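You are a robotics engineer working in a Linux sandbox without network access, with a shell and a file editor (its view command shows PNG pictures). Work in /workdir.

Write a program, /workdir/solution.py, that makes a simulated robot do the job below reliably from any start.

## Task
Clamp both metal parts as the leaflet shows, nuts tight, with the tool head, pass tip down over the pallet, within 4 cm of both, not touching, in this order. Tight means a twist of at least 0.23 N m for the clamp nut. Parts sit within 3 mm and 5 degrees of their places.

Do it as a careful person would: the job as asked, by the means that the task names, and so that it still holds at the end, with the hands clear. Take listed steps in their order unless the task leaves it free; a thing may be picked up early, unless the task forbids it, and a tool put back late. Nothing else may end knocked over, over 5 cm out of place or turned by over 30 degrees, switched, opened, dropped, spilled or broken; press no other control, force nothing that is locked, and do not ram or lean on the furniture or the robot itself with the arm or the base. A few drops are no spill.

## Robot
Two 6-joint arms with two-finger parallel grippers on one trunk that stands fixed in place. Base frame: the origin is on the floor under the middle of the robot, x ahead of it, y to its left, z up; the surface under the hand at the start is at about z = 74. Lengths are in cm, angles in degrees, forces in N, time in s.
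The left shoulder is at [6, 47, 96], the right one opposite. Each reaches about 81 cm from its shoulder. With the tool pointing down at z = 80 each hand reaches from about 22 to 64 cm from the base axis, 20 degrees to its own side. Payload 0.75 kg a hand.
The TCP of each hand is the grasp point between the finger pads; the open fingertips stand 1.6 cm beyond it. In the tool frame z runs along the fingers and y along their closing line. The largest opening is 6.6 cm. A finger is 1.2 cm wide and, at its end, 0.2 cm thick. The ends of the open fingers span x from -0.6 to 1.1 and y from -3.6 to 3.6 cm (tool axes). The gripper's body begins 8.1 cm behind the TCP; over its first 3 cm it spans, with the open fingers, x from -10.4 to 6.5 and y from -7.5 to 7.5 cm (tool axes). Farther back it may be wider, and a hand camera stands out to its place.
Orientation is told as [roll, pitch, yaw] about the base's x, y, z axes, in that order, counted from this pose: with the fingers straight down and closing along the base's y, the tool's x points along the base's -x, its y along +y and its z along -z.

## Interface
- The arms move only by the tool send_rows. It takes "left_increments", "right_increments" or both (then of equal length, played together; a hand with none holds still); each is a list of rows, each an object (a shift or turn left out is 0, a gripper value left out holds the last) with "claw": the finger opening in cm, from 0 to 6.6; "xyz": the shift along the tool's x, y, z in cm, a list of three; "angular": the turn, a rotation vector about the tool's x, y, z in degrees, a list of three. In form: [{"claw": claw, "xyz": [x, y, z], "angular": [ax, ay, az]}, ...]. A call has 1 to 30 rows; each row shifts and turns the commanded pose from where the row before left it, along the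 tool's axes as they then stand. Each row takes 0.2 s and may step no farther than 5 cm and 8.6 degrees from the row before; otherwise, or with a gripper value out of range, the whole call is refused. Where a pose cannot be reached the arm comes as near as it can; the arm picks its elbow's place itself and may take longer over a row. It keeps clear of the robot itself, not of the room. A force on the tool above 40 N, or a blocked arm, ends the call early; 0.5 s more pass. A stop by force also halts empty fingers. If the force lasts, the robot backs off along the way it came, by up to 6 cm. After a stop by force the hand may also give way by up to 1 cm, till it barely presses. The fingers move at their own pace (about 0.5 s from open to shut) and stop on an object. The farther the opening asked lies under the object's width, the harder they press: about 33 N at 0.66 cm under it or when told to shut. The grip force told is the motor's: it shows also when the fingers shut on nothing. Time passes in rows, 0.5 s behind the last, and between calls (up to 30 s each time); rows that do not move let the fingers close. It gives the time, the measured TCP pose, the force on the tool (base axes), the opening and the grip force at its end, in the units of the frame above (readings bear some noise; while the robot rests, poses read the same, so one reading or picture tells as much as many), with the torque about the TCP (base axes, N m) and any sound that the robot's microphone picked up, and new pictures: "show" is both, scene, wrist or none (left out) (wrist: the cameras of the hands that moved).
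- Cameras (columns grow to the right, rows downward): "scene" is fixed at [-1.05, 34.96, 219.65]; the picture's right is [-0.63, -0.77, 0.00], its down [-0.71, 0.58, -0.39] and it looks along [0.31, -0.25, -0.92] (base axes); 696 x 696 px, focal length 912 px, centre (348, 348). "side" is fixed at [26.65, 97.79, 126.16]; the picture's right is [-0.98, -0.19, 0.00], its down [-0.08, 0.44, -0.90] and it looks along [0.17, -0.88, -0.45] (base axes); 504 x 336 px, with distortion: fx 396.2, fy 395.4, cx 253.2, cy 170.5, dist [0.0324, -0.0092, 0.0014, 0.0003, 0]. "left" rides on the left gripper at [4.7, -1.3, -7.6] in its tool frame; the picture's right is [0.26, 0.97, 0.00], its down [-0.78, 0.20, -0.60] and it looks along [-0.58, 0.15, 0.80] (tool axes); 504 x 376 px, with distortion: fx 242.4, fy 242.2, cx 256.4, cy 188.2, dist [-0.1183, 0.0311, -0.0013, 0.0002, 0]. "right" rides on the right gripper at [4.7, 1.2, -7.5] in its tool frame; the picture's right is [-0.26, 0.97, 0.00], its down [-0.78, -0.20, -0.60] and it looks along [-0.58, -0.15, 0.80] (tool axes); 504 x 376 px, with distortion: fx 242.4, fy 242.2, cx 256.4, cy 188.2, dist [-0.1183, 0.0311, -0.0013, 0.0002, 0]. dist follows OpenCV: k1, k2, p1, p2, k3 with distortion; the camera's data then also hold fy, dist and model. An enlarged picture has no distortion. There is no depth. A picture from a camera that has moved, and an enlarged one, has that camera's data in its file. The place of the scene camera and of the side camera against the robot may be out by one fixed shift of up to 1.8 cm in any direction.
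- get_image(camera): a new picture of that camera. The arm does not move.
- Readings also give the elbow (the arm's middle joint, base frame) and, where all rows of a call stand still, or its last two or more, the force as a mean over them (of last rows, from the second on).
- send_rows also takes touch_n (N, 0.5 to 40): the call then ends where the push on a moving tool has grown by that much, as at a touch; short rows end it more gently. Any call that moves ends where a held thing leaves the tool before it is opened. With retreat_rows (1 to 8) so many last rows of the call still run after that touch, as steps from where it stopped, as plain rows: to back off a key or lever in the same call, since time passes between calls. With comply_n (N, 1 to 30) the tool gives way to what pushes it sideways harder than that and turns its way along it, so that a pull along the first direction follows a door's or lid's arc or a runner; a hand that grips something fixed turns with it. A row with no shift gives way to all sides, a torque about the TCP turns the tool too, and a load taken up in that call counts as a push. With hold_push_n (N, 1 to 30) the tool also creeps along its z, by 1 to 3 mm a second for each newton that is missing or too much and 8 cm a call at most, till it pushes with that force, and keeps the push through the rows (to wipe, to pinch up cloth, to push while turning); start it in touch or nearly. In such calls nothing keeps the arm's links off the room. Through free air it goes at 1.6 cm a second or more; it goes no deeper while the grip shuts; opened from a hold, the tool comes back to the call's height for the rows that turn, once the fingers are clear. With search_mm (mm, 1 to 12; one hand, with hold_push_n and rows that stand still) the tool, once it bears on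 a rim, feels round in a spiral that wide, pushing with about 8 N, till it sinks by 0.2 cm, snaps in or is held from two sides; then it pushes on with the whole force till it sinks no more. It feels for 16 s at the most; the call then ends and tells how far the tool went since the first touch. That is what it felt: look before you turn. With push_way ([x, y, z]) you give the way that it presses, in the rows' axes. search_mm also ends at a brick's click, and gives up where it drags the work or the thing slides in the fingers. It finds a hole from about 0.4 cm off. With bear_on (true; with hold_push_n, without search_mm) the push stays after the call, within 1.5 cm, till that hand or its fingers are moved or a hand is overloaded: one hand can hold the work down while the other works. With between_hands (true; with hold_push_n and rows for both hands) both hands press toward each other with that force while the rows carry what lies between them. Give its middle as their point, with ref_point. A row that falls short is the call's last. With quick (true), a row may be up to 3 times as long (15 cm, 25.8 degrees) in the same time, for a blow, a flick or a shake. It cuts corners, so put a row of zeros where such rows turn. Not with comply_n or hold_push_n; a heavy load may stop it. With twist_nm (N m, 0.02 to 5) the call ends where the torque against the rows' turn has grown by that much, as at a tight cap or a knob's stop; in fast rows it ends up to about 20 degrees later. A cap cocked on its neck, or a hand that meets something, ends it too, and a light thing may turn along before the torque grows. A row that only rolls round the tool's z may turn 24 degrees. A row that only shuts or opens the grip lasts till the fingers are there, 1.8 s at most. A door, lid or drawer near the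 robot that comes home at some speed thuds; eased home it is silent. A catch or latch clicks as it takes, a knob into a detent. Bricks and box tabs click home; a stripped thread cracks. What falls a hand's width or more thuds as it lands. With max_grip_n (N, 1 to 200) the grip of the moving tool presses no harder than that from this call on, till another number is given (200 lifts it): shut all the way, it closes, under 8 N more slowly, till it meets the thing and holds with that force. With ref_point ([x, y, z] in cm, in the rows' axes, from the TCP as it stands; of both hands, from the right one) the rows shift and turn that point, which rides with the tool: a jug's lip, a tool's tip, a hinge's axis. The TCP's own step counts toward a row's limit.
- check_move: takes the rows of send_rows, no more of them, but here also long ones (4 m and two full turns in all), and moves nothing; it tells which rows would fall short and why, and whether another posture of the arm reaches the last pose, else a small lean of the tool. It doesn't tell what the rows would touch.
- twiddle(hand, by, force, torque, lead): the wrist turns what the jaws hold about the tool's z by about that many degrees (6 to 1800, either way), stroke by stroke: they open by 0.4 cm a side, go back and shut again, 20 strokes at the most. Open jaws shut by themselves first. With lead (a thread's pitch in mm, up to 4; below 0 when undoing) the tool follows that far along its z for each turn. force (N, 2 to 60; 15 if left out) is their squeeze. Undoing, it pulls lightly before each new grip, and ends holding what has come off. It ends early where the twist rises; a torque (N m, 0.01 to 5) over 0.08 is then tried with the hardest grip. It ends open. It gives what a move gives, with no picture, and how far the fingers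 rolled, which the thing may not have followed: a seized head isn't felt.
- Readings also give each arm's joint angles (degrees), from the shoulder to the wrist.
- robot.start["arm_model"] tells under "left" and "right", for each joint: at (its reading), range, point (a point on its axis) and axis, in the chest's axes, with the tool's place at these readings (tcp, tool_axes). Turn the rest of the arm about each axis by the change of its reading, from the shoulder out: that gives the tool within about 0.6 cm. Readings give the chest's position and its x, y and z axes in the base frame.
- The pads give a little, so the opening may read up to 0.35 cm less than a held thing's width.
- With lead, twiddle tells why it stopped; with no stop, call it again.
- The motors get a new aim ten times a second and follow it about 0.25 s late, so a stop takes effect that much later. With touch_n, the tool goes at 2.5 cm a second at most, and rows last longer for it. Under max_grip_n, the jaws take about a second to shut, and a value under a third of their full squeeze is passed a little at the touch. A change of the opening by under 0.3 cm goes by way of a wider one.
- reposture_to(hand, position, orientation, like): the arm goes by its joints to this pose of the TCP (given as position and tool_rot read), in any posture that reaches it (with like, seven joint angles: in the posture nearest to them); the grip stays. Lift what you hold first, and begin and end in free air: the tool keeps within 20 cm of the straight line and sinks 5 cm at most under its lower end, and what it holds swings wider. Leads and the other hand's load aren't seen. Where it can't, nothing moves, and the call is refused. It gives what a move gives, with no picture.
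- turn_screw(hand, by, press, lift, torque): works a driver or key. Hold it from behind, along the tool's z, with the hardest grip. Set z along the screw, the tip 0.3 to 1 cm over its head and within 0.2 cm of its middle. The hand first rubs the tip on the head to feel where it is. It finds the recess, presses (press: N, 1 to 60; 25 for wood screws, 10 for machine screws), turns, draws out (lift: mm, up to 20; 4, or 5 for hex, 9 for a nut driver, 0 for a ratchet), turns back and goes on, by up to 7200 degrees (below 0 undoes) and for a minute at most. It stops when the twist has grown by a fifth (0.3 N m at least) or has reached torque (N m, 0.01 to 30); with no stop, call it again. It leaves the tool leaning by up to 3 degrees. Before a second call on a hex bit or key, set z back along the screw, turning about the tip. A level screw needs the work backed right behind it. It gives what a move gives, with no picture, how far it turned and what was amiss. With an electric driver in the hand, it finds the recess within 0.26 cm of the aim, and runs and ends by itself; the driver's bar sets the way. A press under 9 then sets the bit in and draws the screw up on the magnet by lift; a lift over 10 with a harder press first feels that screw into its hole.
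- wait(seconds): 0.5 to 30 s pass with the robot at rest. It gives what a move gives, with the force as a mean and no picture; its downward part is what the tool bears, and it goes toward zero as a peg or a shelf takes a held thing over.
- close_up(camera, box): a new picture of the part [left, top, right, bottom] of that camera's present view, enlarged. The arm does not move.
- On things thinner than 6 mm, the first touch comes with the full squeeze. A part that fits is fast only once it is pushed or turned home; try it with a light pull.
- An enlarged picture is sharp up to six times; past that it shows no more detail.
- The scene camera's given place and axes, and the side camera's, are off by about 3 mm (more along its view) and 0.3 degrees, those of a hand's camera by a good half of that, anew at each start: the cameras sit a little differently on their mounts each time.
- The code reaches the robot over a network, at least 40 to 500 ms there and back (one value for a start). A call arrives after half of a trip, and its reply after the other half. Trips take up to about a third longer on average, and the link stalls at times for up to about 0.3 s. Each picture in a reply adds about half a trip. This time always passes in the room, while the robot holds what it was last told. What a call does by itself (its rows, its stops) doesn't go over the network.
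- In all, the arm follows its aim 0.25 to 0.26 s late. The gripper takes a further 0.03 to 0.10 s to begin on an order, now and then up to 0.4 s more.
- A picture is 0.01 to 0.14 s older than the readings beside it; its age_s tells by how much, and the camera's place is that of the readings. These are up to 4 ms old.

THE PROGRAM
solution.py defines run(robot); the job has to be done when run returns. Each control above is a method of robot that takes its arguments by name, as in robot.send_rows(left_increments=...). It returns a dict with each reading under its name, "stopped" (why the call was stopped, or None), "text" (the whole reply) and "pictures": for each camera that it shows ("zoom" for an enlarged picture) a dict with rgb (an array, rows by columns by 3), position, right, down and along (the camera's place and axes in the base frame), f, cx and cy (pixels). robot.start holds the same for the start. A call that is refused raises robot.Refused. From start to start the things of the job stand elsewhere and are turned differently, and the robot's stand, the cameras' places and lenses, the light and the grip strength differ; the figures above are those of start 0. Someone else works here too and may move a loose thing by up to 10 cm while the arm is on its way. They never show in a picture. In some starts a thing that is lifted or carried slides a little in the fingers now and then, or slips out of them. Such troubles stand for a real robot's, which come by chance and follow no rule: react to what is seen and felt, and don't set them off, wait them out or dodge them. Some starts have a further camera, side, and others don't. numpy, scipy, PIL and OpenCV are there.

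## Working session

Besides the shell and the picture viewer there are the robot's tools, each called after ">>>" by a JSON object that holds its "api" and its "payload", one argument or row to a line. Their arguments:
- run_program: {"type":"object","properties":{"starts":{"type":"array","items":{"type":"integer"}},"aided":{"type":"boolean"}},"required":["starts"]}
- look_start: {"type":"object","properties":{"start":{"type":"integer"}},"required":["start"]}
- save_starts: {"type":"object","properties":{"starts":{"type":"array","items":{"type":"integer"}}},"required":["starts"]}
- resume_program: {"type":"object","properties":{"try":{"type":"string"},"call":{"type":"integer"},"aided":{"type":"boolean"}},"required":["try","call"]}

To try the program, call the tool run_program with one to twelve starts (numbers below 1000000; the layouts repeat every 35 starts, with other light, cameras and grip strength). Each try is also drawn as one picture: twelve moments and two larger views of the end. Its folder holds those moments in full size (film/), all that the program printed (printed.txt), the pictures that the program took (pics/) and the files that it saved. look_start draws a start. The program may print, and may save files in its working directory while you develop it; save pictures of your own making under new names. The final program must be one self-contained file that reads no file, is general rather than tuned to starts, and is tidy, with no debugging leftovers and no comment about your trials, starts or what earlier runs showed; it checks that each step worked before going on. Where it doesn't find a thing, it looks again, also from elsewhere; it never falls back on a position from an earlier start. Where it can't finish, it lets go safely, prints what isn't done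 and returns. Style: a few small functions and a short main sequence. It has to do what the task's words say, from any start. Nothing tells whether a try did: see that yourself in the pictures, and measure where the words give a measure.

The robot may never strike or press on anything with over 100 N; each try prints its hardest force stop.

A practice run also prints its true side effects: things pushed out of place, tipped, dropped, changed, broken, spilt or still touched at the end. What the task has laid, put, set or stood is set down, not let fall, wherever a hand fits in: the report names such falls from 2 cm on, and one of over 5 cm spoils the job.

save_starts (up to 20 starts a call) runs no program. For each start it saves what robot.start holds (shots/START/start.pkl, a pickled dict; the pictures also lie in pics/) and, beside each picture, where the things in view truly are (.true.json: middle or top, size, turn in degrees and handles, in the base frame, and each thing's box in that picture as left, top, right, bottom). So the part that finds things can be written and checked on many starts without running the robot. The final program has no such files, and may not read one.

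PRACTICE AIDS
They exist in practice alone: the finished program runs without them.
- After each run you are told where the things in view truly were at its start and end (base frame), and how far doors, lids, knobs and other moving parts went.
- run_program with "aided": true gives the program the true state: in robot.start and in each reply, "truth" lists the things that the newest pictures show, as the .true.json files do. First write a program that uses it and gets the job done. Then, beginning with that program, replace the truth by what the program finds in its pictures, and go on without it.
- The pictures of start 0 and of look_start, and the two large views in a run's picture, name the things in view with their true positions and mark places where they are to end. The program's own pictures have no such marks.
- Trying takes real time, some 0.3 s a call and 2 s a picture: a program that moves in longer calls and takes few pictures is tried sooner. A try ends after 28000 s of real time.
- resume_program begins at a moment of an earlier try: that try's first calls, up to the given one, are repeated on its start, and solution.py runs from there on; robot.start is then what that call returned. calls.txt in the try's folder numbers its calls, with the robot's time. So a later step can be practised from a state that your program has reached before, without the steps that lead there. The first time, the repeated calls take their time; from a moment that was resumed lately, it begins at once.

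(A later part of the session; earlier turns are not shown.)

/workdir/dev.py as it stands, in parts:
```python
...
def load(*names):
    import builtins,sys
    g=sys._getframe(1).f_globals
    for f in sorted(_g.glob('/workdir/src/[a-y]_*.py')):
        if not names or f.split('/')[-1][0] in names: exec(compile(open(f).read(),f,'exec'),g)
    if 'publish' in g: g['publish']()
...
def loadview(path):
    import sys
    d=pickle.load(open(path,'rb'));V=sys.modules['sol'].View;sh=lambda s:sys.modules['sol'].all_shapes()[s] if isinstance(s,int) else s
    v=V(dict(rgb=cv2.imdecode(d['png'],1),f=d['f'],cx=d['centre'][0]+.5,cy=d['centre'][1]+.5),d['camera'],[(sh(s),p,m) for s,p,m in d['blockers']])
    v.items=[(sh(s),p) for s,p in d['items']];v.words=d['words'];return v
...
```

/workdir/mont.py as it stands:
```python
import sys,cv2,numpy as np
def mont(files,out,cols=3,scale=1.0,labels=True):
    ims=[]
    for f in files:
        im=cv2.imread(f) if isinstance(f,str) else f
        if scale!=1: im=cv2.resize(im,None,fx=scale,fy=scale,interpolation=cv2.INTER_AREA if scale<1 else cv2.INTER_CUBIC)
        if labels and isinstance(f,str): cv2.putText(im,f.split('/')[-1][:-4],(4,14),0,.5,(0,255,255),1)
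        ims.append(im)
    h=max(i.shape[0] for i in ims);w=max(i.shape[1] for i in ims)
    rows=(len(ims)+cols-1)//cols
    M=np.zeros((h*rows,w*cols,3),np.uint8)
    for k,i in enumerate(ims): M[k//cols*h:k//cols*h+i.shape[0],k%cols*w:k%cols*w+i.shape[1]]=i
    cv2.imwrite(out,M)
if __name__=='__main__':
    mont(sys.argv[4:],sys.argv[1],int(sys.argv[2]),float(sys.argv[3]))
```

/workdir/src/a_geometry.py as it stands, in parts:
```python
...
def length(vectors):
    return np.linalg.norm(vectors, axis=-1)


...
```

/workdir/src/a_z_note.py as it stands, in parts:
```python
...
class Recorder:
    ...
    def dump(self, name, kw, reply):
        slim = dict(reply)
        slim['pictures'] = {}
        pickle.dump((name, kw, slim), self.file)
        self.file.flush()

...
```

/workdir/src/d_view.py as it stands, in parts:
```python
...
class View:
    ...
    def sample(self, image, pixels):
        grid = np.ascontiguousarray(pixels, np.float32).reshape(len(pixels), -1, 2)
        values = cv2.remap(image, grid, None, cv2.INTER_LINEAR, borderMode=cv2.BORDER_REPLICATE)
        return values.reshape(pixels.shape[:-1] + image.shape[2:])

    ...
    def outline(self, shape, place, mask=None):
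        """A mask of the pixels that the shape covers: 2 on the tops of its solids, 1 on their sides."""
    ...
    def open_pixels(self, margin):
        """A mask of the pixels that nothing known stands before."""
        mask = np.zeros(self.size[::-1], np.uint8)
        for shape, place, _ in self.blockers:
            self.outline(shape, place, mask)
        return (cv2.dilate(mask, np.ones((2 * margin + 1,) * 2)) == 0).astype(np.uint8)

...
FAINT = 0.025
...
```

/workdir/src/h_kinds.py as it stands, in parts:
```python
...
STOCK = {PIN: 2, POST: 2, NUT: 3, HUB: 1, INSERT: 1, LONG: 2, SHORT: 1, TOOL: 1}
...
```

View /workdir/view/a.png

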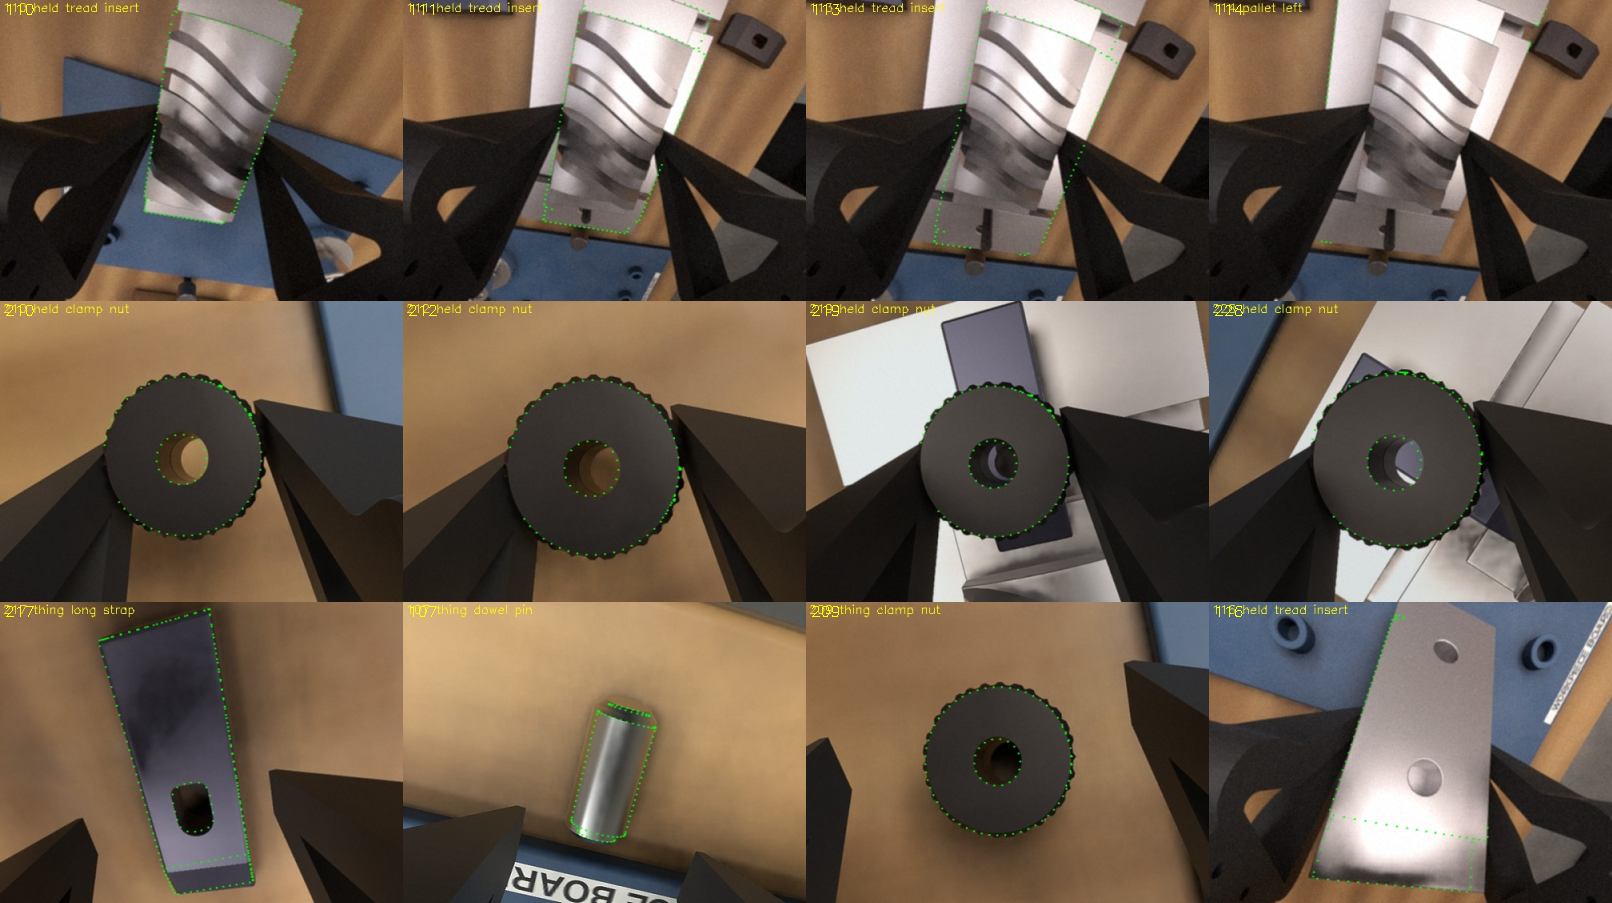

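```bash
cd /workdir; sed -n '1,/^def fit(/p' src/d_view.py; sed -n '/^def best_shifts/,$p' src/d_view.py; sed -n '/def loadview/,/^def /p' dev.py
```

```text
# ---------------------------------------------------------------- pictures and fitting

class View:
    """A picture without distortion, where its camera stood, and the things that stood in the way."""

    def __init__(self, picture, camera, blockers=()):
        self.camera, self.blockers = camera, list(blockers)
        self.f, self.centre = picture['f'], np.array([picture['cx'], picture['cy']]) - 0.5
        self.rgb = picture['rgb']
        self.size = np.array(self.rgb.shape[1::-1])
        light = np.log(self.rgb.astype(np.float32) + 14)
        red, green, blue = cv2.split(light)
        self.tones = cv2.GaussianBlur(cv2.merge([(red + green + blue) / 3, red - blue, green - (red + blue) / 2]),
                                      (0, 0), 0.7)

    @property
    def eye(self):
        return self.camera[:3, 3]

    def within(self, frame):
        """The same view, with all its poses told in this frame."""
        view, back = copy.copy(self), inverse(frame)
        view.camera = back @ self.camera
        view.blockers = [(shape, back @ place, margin) for shape, place, margin in self.blockers]
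        return view

    def unblocked(self):
        view = copy.copy(self)
        view.blockers = []
        return view

    def scaled(self, factor):
        view = copy.copy(self)
        view.f, view.centre = self.f * factor, (self.centre + 0.5) * factor - 0.5
        view.size = np.ceil(self.size * factor).astype(int)
        return view

    def centred(self, point, size):
        """The same camera with a square picture of about this size round a point."""
        view = copy.copy(self)
        view.size = np.full(2, int(size) // 2 * 2 + 1)
        view.centre = self.centre - self.project(point) + view.size // 2
        return view

    def project(self, points):
        local = apply(inverse(self.camera), points)
        return self.centre + self.f * local[..., :2] / np.maximum(local[..., 2:], 1e-3)

    def on_level(self, pixels, z):
        """Where the rays through these pixels come down to the height z."""
        flat = (np.asarray(pixels, float) - self.centre) / self.f
        rays = np.concatenate([flat, np.ones_like(flat[..., :1])], -1) @ self.camera[:3, :3].T
        return self.eye + rays * (z - self.eye[2]) / np.minimum(rays[..., 2:], -1e-3)

    def sample(self, image, pixels):
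        grid = np.ascontiguousarray(pixels, np.float32).reshape(len(pixels), -1, 2)
        values = cv2.remap(image, grid, None, cv2.INTER_LINEAR, borderMode=cv2.BORDER_REPLICATE)
        return values.reshape(pixels.shape[:-1] + image.shape[2:])

    def sees(self, points):
        pixels = self.project(points)
        seen = ((pixels > 2) & (pixels < self.size - 3)).all(1)
        for shape, place, margin in self.blockers:
            back = inverse(place)
            seen[seen] = ~shape.hides(apply(back, points[seen]), apply(back, self.eye), margin)
        return seen

    def outline(self, shape, place, mask=None):
        """A mask of the pixels that the shape covers: 2 on the tops of its solids, 1 on their sides."""
        mask = np.zeros(self.size[::-1], np.uint8) if mask is None else mask
        for points in sorted((apply(place, corners) for corners in shape.corners), key=lambda solid: solid[:, 2].max()):
            if ((points - self.eye) @ axis(self.camera, 2)).min() > 0.3:
                upper = points[points[:, 2] > points[:, 2].min() + 0.3 * np.ptp(points[:, 2])]
                for value, part in ((1, points), (2, upper)):
                    pixels = np.clip(self.project(part), -4000, 4000)
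                    cv2.fillConvexPoly(mask, cv2.convexHull(np.round(pixels).astype(np.int32)), value)
        return mask

    def open_pixels(self, margin):
        """A mask of the pixels that nothing known stands before."""
        mask = np.zeros(self.size[::-1], np.uint8)
        for shape, place, _ in self.blockers:
            self.outline(shape, place, mask)
        return (cv2.dilate(mask, np.ones((2 * margin + 1,) * 2)) == 0).astype(np.uint8)

    def chart(self, image, grid):
        """The image's values at a grid of points, and which of them it shows."""
        pixels = self.project(grid)
        inside = ((pixels > 1) & (pixels < self.size - 2)).all(-1)
        return self.sample(image, pixels), inside & (self.sample(self.open_pixels(6), pixels) > 0)

    def edges(self, shape, place):
        """The shape's edge points that show here: in the shape's frame, as pixels, and their normals."""
        points, tangents = shape.edges(apply(inverse(place), self.eye))
        seen = self.sees(apply(place, points))
        points, tangents = points[seen], tangents[seen]
        pixels = self.project(apply(place, points))
        along = unit(self.project(apply(place, points + 0.01 * tangents)) - pixels)
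        return points, pixels, along[:, ::-1] * (1, -1)

    def steps(self, pixels, normals, reach):
        """How clearly an edge lies across each normal, at whole pixels from -reach to reach along it."""
        offsets = np.arange(-reach - 1, reach + 2)[None, :, None]
        line = pixels[:, None] + offsets * normals[:, None]
        side = (normals[:, ::-1] * (1.2, -1.2))[:, None]
        left, middle, right = (self.sample(self.tones, line + k * side) for k in (-1, 0, 1))
        mean = (left + middle + right) / 3
        across = np.linalg.norm(mean[:, 2:] - mean[:, :-2], axis=2) / 2
        lengthwise = np.linalg.norm((right - left)[:, 1:-1], axis=2) / 2.4
        return across * across ** 2 / (across ** 2 + 2 * lengthwise ** 2 + 1e-9)

    def nearest_edges(self, pixels, normals, reach):
        """For each normal: the offset of the likeliest edge on it, and how clear that edge is (0 to 1)."""
        steps = self.steps(pixels, normals, int(reach) + 2)
        before, here, after = steps[:, :-2], steps[:, 1:-1], steps[:, 2:]
        offsets = np.arange(here.shape[1]) - here.shape[1] // 2
        offsets = offsets + 0.5 * (after - before) / np.maximum(2 * here - before - after, 1e-6)
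        clear = np.where((here >= before) & (here > after), here ** 2 / (here ** 2 + FAINT ** 2), 0)
        best = np.argmax(clear * here ** 0.3 * np.exp(-(offsets / reach) ** 2), axis=1)
        rows = np.arange(len(best))
        return np.clip(offsets[rows, best], -reach - 2, reach + 2), clear[rows, best]


FAINT = 0.025
REACHES, WIDE_REACHES = (8, 6, 4, 3, 2, 2, 1.5, 1.5), (16, 12, 9, 7, 5, 4, 3, 2.5, 2, 2)


def camera_of(picture):
    axes = np.column_stack([picture['right'], picture['down'], picture['along']])
    return pose(picture['position'], Rotation.from_matrix(axes).as_matrix())


@dataclass
class Fit:
    """A shape's fitted pose, the share of its edge points that found an edge, and their number."""
    place: np.ndarray
    support: float
    count: int
    information: np.ndarray = None
    pivot: np.ndarray = None


def fit(shape, place, views, spread, pivot=None, reaches=REACHES):
def best_shifts(shape, place, view, reach, count=1):
    """The shifts in the picture, up to reach pixels, that lay the shape's edges best on the picture's."""
    _, pixels, normals = some_edges(shape, place, view)
    if len(pixels) < 6:
        return []
    stride = max(1.0, reach / 16)
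    line = np.arange(-reach, reach + 0.1, stride)
    shifts = np.stack(np.meshgrid(line, line), -1).reshape(-1, 2)
    score = edge_scores(view, pixels[:, None] + shifts, normals, stride).reshape(len(line), -1).astype(np.float32)
    peaks = np.flatnonzero(score == cv2.dilate(score, np.ones((5, 5))))
    return [(score.flat[k], shifts[k]) for k in peaks[np.argsort(-score.flat[peaks])][:count]]


def best_move(shape, place, view, moves):
    """The score and the pose after that one of the moves which lays the shape's edges best on the picture's."""
    points, _, normals = some_edges(shape, place, view)
    if len(points) < 6:
        return -1, place
    scores = edge_scores(view, view.project(np.swapaxes(apply(moves @ place, points), 0, 1)), normals, 5)
    return scores.max(), moves[scores.argmax()] @ place


def moved_in_view(view, place, pixels, level=True):
    """The pose moved so that it shows shifted by these pixels: along its level, or else across the view."""
    there = view.project(spot(place)) + pixels
    if level:
        return pose(view.on_level(there, place[2, 3]), place[:3, :3])
    depth = (spot(place) - view.eye) @ axis(view.camera, 2)
    return pose(view.camera[:3, :2] @ pixels * depth / view.f) @ place


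def find_slabs(signs, grid, size, yaws):
    """Where a rectangle of this size lies best on the pluses of a chart, with minuses round it. Best first."""
    step = grid[1, 0, 0] - grid[0, 0, 0]
    line = np.arange(-24, 24.01, step)
    found = []
    for yaw in yaws:
        local = np.abs(apply(turn(z=-yaw), stack(line[:, None], line[None], 0)))[..., :2]
        outside = np.max(local - np.array(size) / 2, -1)
        kernel = np.select([outside < 0, outside < 3], [1, -1]).astype(np.float32)
        score = cv2.filter2D(signs.astype(np.float32), -1, kernel, borderType=cv2.BORDER_CONSTANT)
        best = np.unravel_index(score.argmax(), score.shape)
        found.append((score[best] / np.abs(kernel).sum(), pose(grid[best]) @ turn(z=yaw)))
    return sorted(found, key=lambda item: -item[0])
def loadview(path):
    import sys
    d=pickle.load(open(path,'rb'));V=sys.modules['sol'].View;sh=lambda s:sys.modules['sol'].all_shapes()[s] if isinstance(s,int) else s
    v=V(dict(rgb=cv2.imdecode(d['png'],1),f=d['f'],cx=d['centre'][0]+.5,cy=d['centre'][1]+.5),d['camera'],[(sh(s),p,m) for s,p,m in d['blockers']])
    v.items=[(sh(s),p) for s,p in d['items']];v.words=d['words'];return v
def calls(run):
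```

```bash
cd /workdir; cat > /tmp/held.py <<'E'
from dev import *
load()
import re
np.set_printoptions(precision=2,suppress=True,linewidth=200,floatmode='fixed',sign=' ')
K={k.name:k for k in STOCK}
def sequences(run):
    seq=[]
    for l in open(run+'/log.txt'):
        if '] gripped' in l:
            if seq: yield seq
            seq=[]
        if '] held ' in l: seq.append(int(l.split('#')[1]))
    if seq: yield seq
def grain(view,pixels):
    sm=cv2.GaussianBlur(view.tones,(0,0),0.8)
    gx,gy=(view.sample(cv2.Sobel(sm,cv2.CV_32F,*o,scale=1/8),pixels) for o in((1,0),(0,1)))
    return ((gx+1j*gy)**2).sum(-1)/((gx**2+gy**2).sum(-1)+FAINT**2)
def stillness(before,view,shape,place):
    mask=cv2.dilate(view.outline(shape,place),np.ones((5,5)))*view.open_pixels(1)
    px=np.argwhere(mask)[::3,::-1].astype(float)[:30000]
    old=grain(before,((px-view.centre)*before.f/view.f+before.centre)[:,None])
    ring=np.exp(1j*np.arange(12)*np.pi/6)*3
    new=grain(view,px[:,None]+np.r_[[(0,0)],np.c_[ring.real,ring.imag]])
    sc=(old*new.conj()).real.sum(0)/np.sqrt((abs(old)**2).sum()*(abs(new)**2).sum(0))
    return sc[0],sc[1:].max()
E
cat > /tmp/x.py <<'E'
exec(open('/tmp/held.py').read())
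R=[]
for s in (0,1,3,5,7,9,15,17):
    run=f'runs/013_start{s}'
    for seq in sequences(run):
        V=[loadview(f'{run}/dbg/{n:03d}.pkl') for n in seq]
        for n,a,b in zip(seq[1:],V,V[1:]):
            w=b.words;st=stillness(a,b,*a.items[0]);R.append((s,n,w[1],*st,length(w[5]),length(w[6]),w[2]))
pickle.dump(R,open('/tmp/still.pkl','wb'))
A=np.array([r[3:] for r in R]);print(len(A))
still=(A[:,0]>1.1*A[:,1])&(A[:,0]>.3)
print('still',still.sum(),'fit change when still: shift',np.percentile(A[still,2],[50,90,99,100]),'turn',np.percentile(A[still,3],[50,90,99,100]))
for r,st in zip(R,still):
    if not st or r[5]>.3 or r[6]>5: print(r[0],r[1],r[2],'STILL' if st else 'moved',np.array(r[3:]))
E
time python3 - < /tmp/x.py | cut -c1-80 | paste - - | column -t -s $'\t' | head -120
```

```text
bash: column: command not found
Traceback (most recent call last):
  File "<stdin>", line 8, in <module>
  File "<string>", line 21, in stillness
  File "<string>", line 16, in grain
  File "<string>", line 16, in <genexpr>
  File "/workdir/src/d_view.py", line 58, in sample
    grid = np.ascontiguousarray(pixels, np.float32).reshape(len(pixels), -1, 2)
ValueError: cannot reshape array of size 0 into shape (0,newaxis,2)

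real	0m1.983s
user	0m1.959s
sys	0m0.072s
```

```bash
cd /workdir; sed -i 's|    mask=cv2.dilate(view.outline(shape,place),np.ones((5,5)))\*view.open_pixels(1)|    mask=cv2.dilate(view.outline(shape,place),np.ones((5,5)))*(cv2.dilate(view.outline(*view.blockers[0][:2]),np.ones((7,7)))==0)\n    if mask.sum()<50: return 0,0|' /tmp/held.py; time python3 - < /tmp/x.py | cut -c1-80 | paste - - | head -120
```

```text
564	still 447 fit change when still: shift [ 0.01  0.14  0.40  1.11] turn [ 0.22  1.
0 94 dowel pin moved [ 0.35  0.32  0.16  2.53  0.80]	0 110 dowel pin moved [ 0.35  0.40  0.05  2.41  0.85]
0 161 heel post moved [ 0.49  0.58  0.06  1.76  0.85]	0 181 heel post moved [ 0.62  0.58  0.05  1.43  0.71]
0 189 long strap moved [ 0.68  0.62  0.11  0.97  0.69]	0 195 long strap moved [ 0.51  0.48  0.06  1.64  0.64]
0 219 long strap moved [ 0.75  0.69  0.05  0.16  0.66]	0 225 long strap moved [ 0.56  0.54  0.01  3.57  0.59]
0 246 clamp nut moved [ 0.24  0.25  0.03  5.31  0.54]	0 258 clamp nut moved [ 0.74  0.68  0.10  2.42  0.60]
0 265 clamp nut moved [ 0.62  0.57  0.23  1.00  0.54]	0 287 clamp nut moved [ 0.08  0.15  0.46  1.44  0.50]
0 323 tool head moved [ 0.53  0.63  0.03  3.04  0.64]	0 326 tool head moved [  0.33   0.34   0.15  10.74   0.67]
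0 333 tool head moved [ 0.60  0.55  0.22  2.55  0.64]	0 344 tool head moved [ 0.64  0.67  0.03  3.98  0.65]
0 346 tool head moved [-0.02 -0.01  0.27 24.90  0.61]	1 81 dowel pin moved [ 0.29  0.46  0.37  3.36  0.86]
1 97 dowel pin moved [ 0.11  0.25  0.17  2.06  0.65]	1 125 hub blank moved [ 0.25  0.30  0.20  0.09  0.56]
1 139 heel post moved [ 0.32  0.39  0.50  1.15  0.82]	1 159 heel post moved [ 0.32  0.50  0.38  1.90  0.84]
1 189 short strap moved [ 0.48  0.45  0.11  5.57  0.66]	1 203 long strap moved [ 0.56  0.53  0.07  2.18  0.70]
1 212 clamp nut STILL [ 0.90  0.70  0.14  9.46  0.70]	1 219 clamp nut STILL [ 0.82  0.54  0.38  4.69  0.65]
1 221 clamp nut moved [ 0.71  0.68  0.05  0.89  0.61]	1 227 clamp nut moved [ 0.74  0.71  0.20  6.02  0.57]
1 228 clamp nut STILL [ 0.77  0.53  0.36  8.52  0.57]	1 230 clamp nut STILL [ 0.82  0.65  0.23  5.20  0.61]
1 236 clamp nut STILL [ 0.93  0.71  0.15  8.01  0.71]	1 243 clamp nut STILL [ 0.78  0.52  0.37  9.78  0.66]
1 245 clamp nut moved [ 0.66  0.61  0.32  9.95  0.54]	1 252 clamp nut STILL [ 0.76  0.63  0.48  3.82  0.73]
1 260 clamp nut moved [ 0.59  0.57  0.04  1.13  0.74]	1 278 clamp nut moved [ 0.24  0.29  0.07  5.93  0.50]
1 296 clamp nut moved [ 0.14  0.19  0.69  1.58  0.53]	1 309 tool head moved [ 0.50  0.46  0.15  1.35  0.61]
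1 325 tool head moved [ 0.53  0.51  0.16  0.87  0.66]	1 326 tool head STILL [ 0.91  0.78  0.08  7.06  0.70]
3 95 dowel pin moved [ 0.31  0.30  0.18  4.16  0.73]	3 114 dowel pin moved [ 0.29  0.32  0.09  1.70  0.93]
3 207 long strap STILL [ 0.89  0.72  0.30  2.73  0.70]	3 234 long strap moved [ 0.74  0.69  0.10  0.66  0.76]
3 235 long strap moved [ 0.89  0.82  0.10  0.16  0.69]	3 246 long strap moved [ 0.44  0.46  0.09  6.97  0.68]
3 293 clamp nut moved [ 0.64  0.62  0.32  0.36  0.53]	3 313 clamp nut moved [ 0.12  0.23  0.28  0.52  0.51]
3 331 clamp nut moved [ 0.27  0.34  0.16  0.69  0.57]	3 343 tool head moved [ 0.60  0.59  0.06  1.07  0.53]
3 358 tool head moved [ 0.85  0.78  0.01  0.32  0.60]	3 359 tool head moved [ 0.67  0.62  0.27  1.54  0.53]
3 365 tool head moved [ 0.69  0.65  0.25  3.16  0.70]	3 387 tool head moved [ 0.56  0.55  0.03  1.42  0.69]
5 112 dowel pin moved [ 0.36  0.48  0.23  2.91  0.84]	5 156 heel post moved [ 0.54  0.63  0.27  0.98  0.68]
5 164 heel post moved [ 0.67  0.62  0.02  0.50  0.66]	5 176 heel post moved [  0.47   0.48   0.21  11.74   0.87]
5 177 heel post moved [ 0.88  0.80  0.02  0.97  0.92]	5 183 heel post moved [ 0.91  0.83  0.02  0.33  0.92]
5 191 long strap STILL [ 0.74  0.65  0.30  6.76  0.79]	5 198 long strap moved [ 0.77  0.70  0.07  1.30  0.75]
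5 204 long strap moved [ 0.55  0.54  0.13  2.86  0.72]	5 218 short strap moved [ 0.22  0.23  0.09  4.33  0.45]
5 232 long strap moved [ 0.48  0.49  0.01  2.41  0.67]	5 252 clamp nut moved [ 0.27  0.34  0.52  1.00  0.50]
5 272 clamp nut moved [ 0.33  0.42  0.07  0.11  0.55]	5 296 clamp nut STILL [ 0.95  0.76  0.15  7.73  0.51]
5 307 clamp nut moved [ 0.39  0.42  0.21  3.53  0.53]	5 335 tool head moved [ 0.64  0.59  0.01  1.46  0.62]
5 337 tool head moved [  0.19   0.20   0.13  20.55   0.68]	7 88 dowel pin moved [ 0.28  0.30  0.23  3.86  0.55]
7 96 dowel pin STILL [ 0.64  0.55  0.30  1.70  0.70]	7 100 dowel pin STILL [ 0.72  0.61  0.41  2.12  0.54]
7 103 dowel pin moved [ 0.26  0.21  0.04  2.27  0.54]	7 111 tread insert moved [ 0.14  0.27  0.51  2.88  0.58]
7 113 tread insert STILL [ 0.76  0.62  1.11  3.36  0.43]	7 116 tread insert moved [  0.08   0.08   0.27  36.94   0.55]
9 101 dowel pin moved [ 0.31  0.35  0.05  3.14  0.86]	9 113 dowel pin moved [ 0.73  0.68  0.01  0.04  0.63]
9 119 dowel pin moved [ 0.62  0.68  0.07  0.19  0.94]	9 139 tread insert moved [ 0.63  0.63  0.02  1.85  0.71]
9 159 hub blank moved [ 0.33  0.35  0.19  0.57  0.63]	9 181 heel post moved [ 0.91  0.85  0.02  0.39  0.96]
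9 182 heel post STILL [ 0.97  0.83  0.14  5.86  0.71]	9 193 heel post moved [ 0.28  0.50  0.10  1.37  0.70]
9 201 long strap moved [ 0.63  0.74  0.11  4.63  0.76]	9 202 long strap moved [ 0.80  0.73  0.08  1.98  0.71]
9 213 long strap moved [ 0.55  0.56  0.10  0.55  0.66]	9 221 short strap moved [ 0.50  0.67  0.05  0.97  0.64]
9 248 long strap moved [ 0.41  0.41  0.11  6.25  0.75]	9 256 clamp nut moved [ 0.63  0.67  0.48  1.37  0.61]
9 280 clamp nut moved [ 0.19  0.28  0.28  0.48  0.48]	9 299 clamp nut moved [ 0.15  0.19  0.66  1.88  0.47]
15 103 dowel pin moved [ 0.33  0.32  0.14  4.03  0.69]	15 129 hub blank moved [ 0.41  0.38  0.01  3.15  0.71]
15 135 hub blank moved [ 0.55  0.60  0.03  1.60  0.72]	15 177 long strap moved [ 0.69  0.64  0.04  0.99  0.77]
15 178 long strap moved [ 0.74  0.68  0.01  0.17  0.72]	15 183 long strap moved [ 0.74  0.69  0.06  0.27  0.67]
15 189 long strap moved [ 0.56  0.57  0.01  0.63  0.73]	15 217 long strap moved [ 0.42  0.46  0.06  1.41  0.70]
15 237 clamp nut moved [ 0.25  0.29  0.41  1.74  0.50]	15 260 clamp nut moved [ 0.20  0.28  0.05  2.11  0.55]
15 286 clamp nut moved [ 0.13  0.15  0.68  1.07  0.58]	15 320 tool head moved [ 0.31  0.36  0.34  0.47  0.61]
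17 99 dowel pin moved [ 0.62  0.65  0.03  0.21  0.66]	17 105 dowel pin moved [  0.55   0.50   1.50  13.20   0.81]
17 115 tread insert STILL [ 0.88  0.73  0.52  0.66  0.69]	17 117 tread insert STILL [ 0.87  0.71  0.66  0.94  0.61]
17 119 tread insert moved [ 0.69  0.65  0.02  1.50  0.63]	17 127 hub blank moved [ 0.38  0.35  0.08  0.71  0.49]
17 129 hub blank moved [ 0.56  0.51  0.12  0.97  0.54]	17 133 hub blank moved [ 0.39  0.37  0.06  0.66  0.54]
17 155 heel post moved [ 0.79  0.73  0.01  0.03  0.77]	17 175 long strap moved [ 0.63  0.58  0.18  1.05  0.72]
17 187 long strap moved [ 0.59  0.54  0.11  0.51  0.65]	17 195 short strap STILL [ 0.63  0.55  0.14  7.34  0.59]
17 216 long strap moved [ 0.11  0.17  0.19  9.55  0.67]	17 223 long strap moved [ 0.50  0.55  0.02  0.76  0.62]
17 255 clamp nut moved [ 0.39  0.59  0.11  2.75  0.57]	17 285 clamp nut moved [ 0.55  0.64  0.02  1.90  0.48]
17 299 tool head moved [ 0.55  0.51  0.07  0.67  0.65]	17 313 tool head moved [  0.35   0.38   0.27  15.04   0.65]
17 315 tool head moved [ 0.66  0.71  0.07  2.51  0.66]	17 317 tool head moved [ 0.39  0.43  0.18  4.46  0.71]
17 323 tool head moved [  0.29   0.32   0.19  12.59   0.67]	17 335 tool head moved [ 0.75  0.74  0.01  0.78  0.79]
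17 345 tool head moved [ 0.60  0.59  0.15  0.97  0.75]	17 361 tool head moved [ 0.49  0.49  0.15  2.59  0.61]
17 367 tool head moved [ 0.60  0.55  0.16  1.61  0.64]	17 383 tool head moved [ 0.56  0.53  0.16  2.39  0.55]
17 389 tool head moved [ 0.60  0.59  0.03  0.45  0.65]	17 395 tool head moved [ 0.67  0.62  0.12  0.91  0.61]
17 411 tool head moved [ 0.60  0.62  0.13  0.42  0.65]	
real	0m15.073s
user	0m14.171s
sys	0m0.548s
```

```bash
cd /workdir; wc -l src/*.py exp/*.py
```

```text
   111 src/a_geometry.py
    78 src/a_z_note.py
    78 src/b_shape.py
   122 src/c_models.py
   239 src/d_view.py
   243 src/e_arm.py
   217 src/f_bench.py
   104 src/g_pallet.py
   112 src/h_kinds.py
   119 src/i_plan.py
   288 src/j_survey.py
   331 src/k_handle.py
    86 src/m_job.py
    38 exp/cal.py
    13 exp/first.py
    55 exp/fric.py
    32 exp/main.py
     9 exp/steps.py
     8 exp/survey.py
    13 exp/truth.py
  2296 total
```

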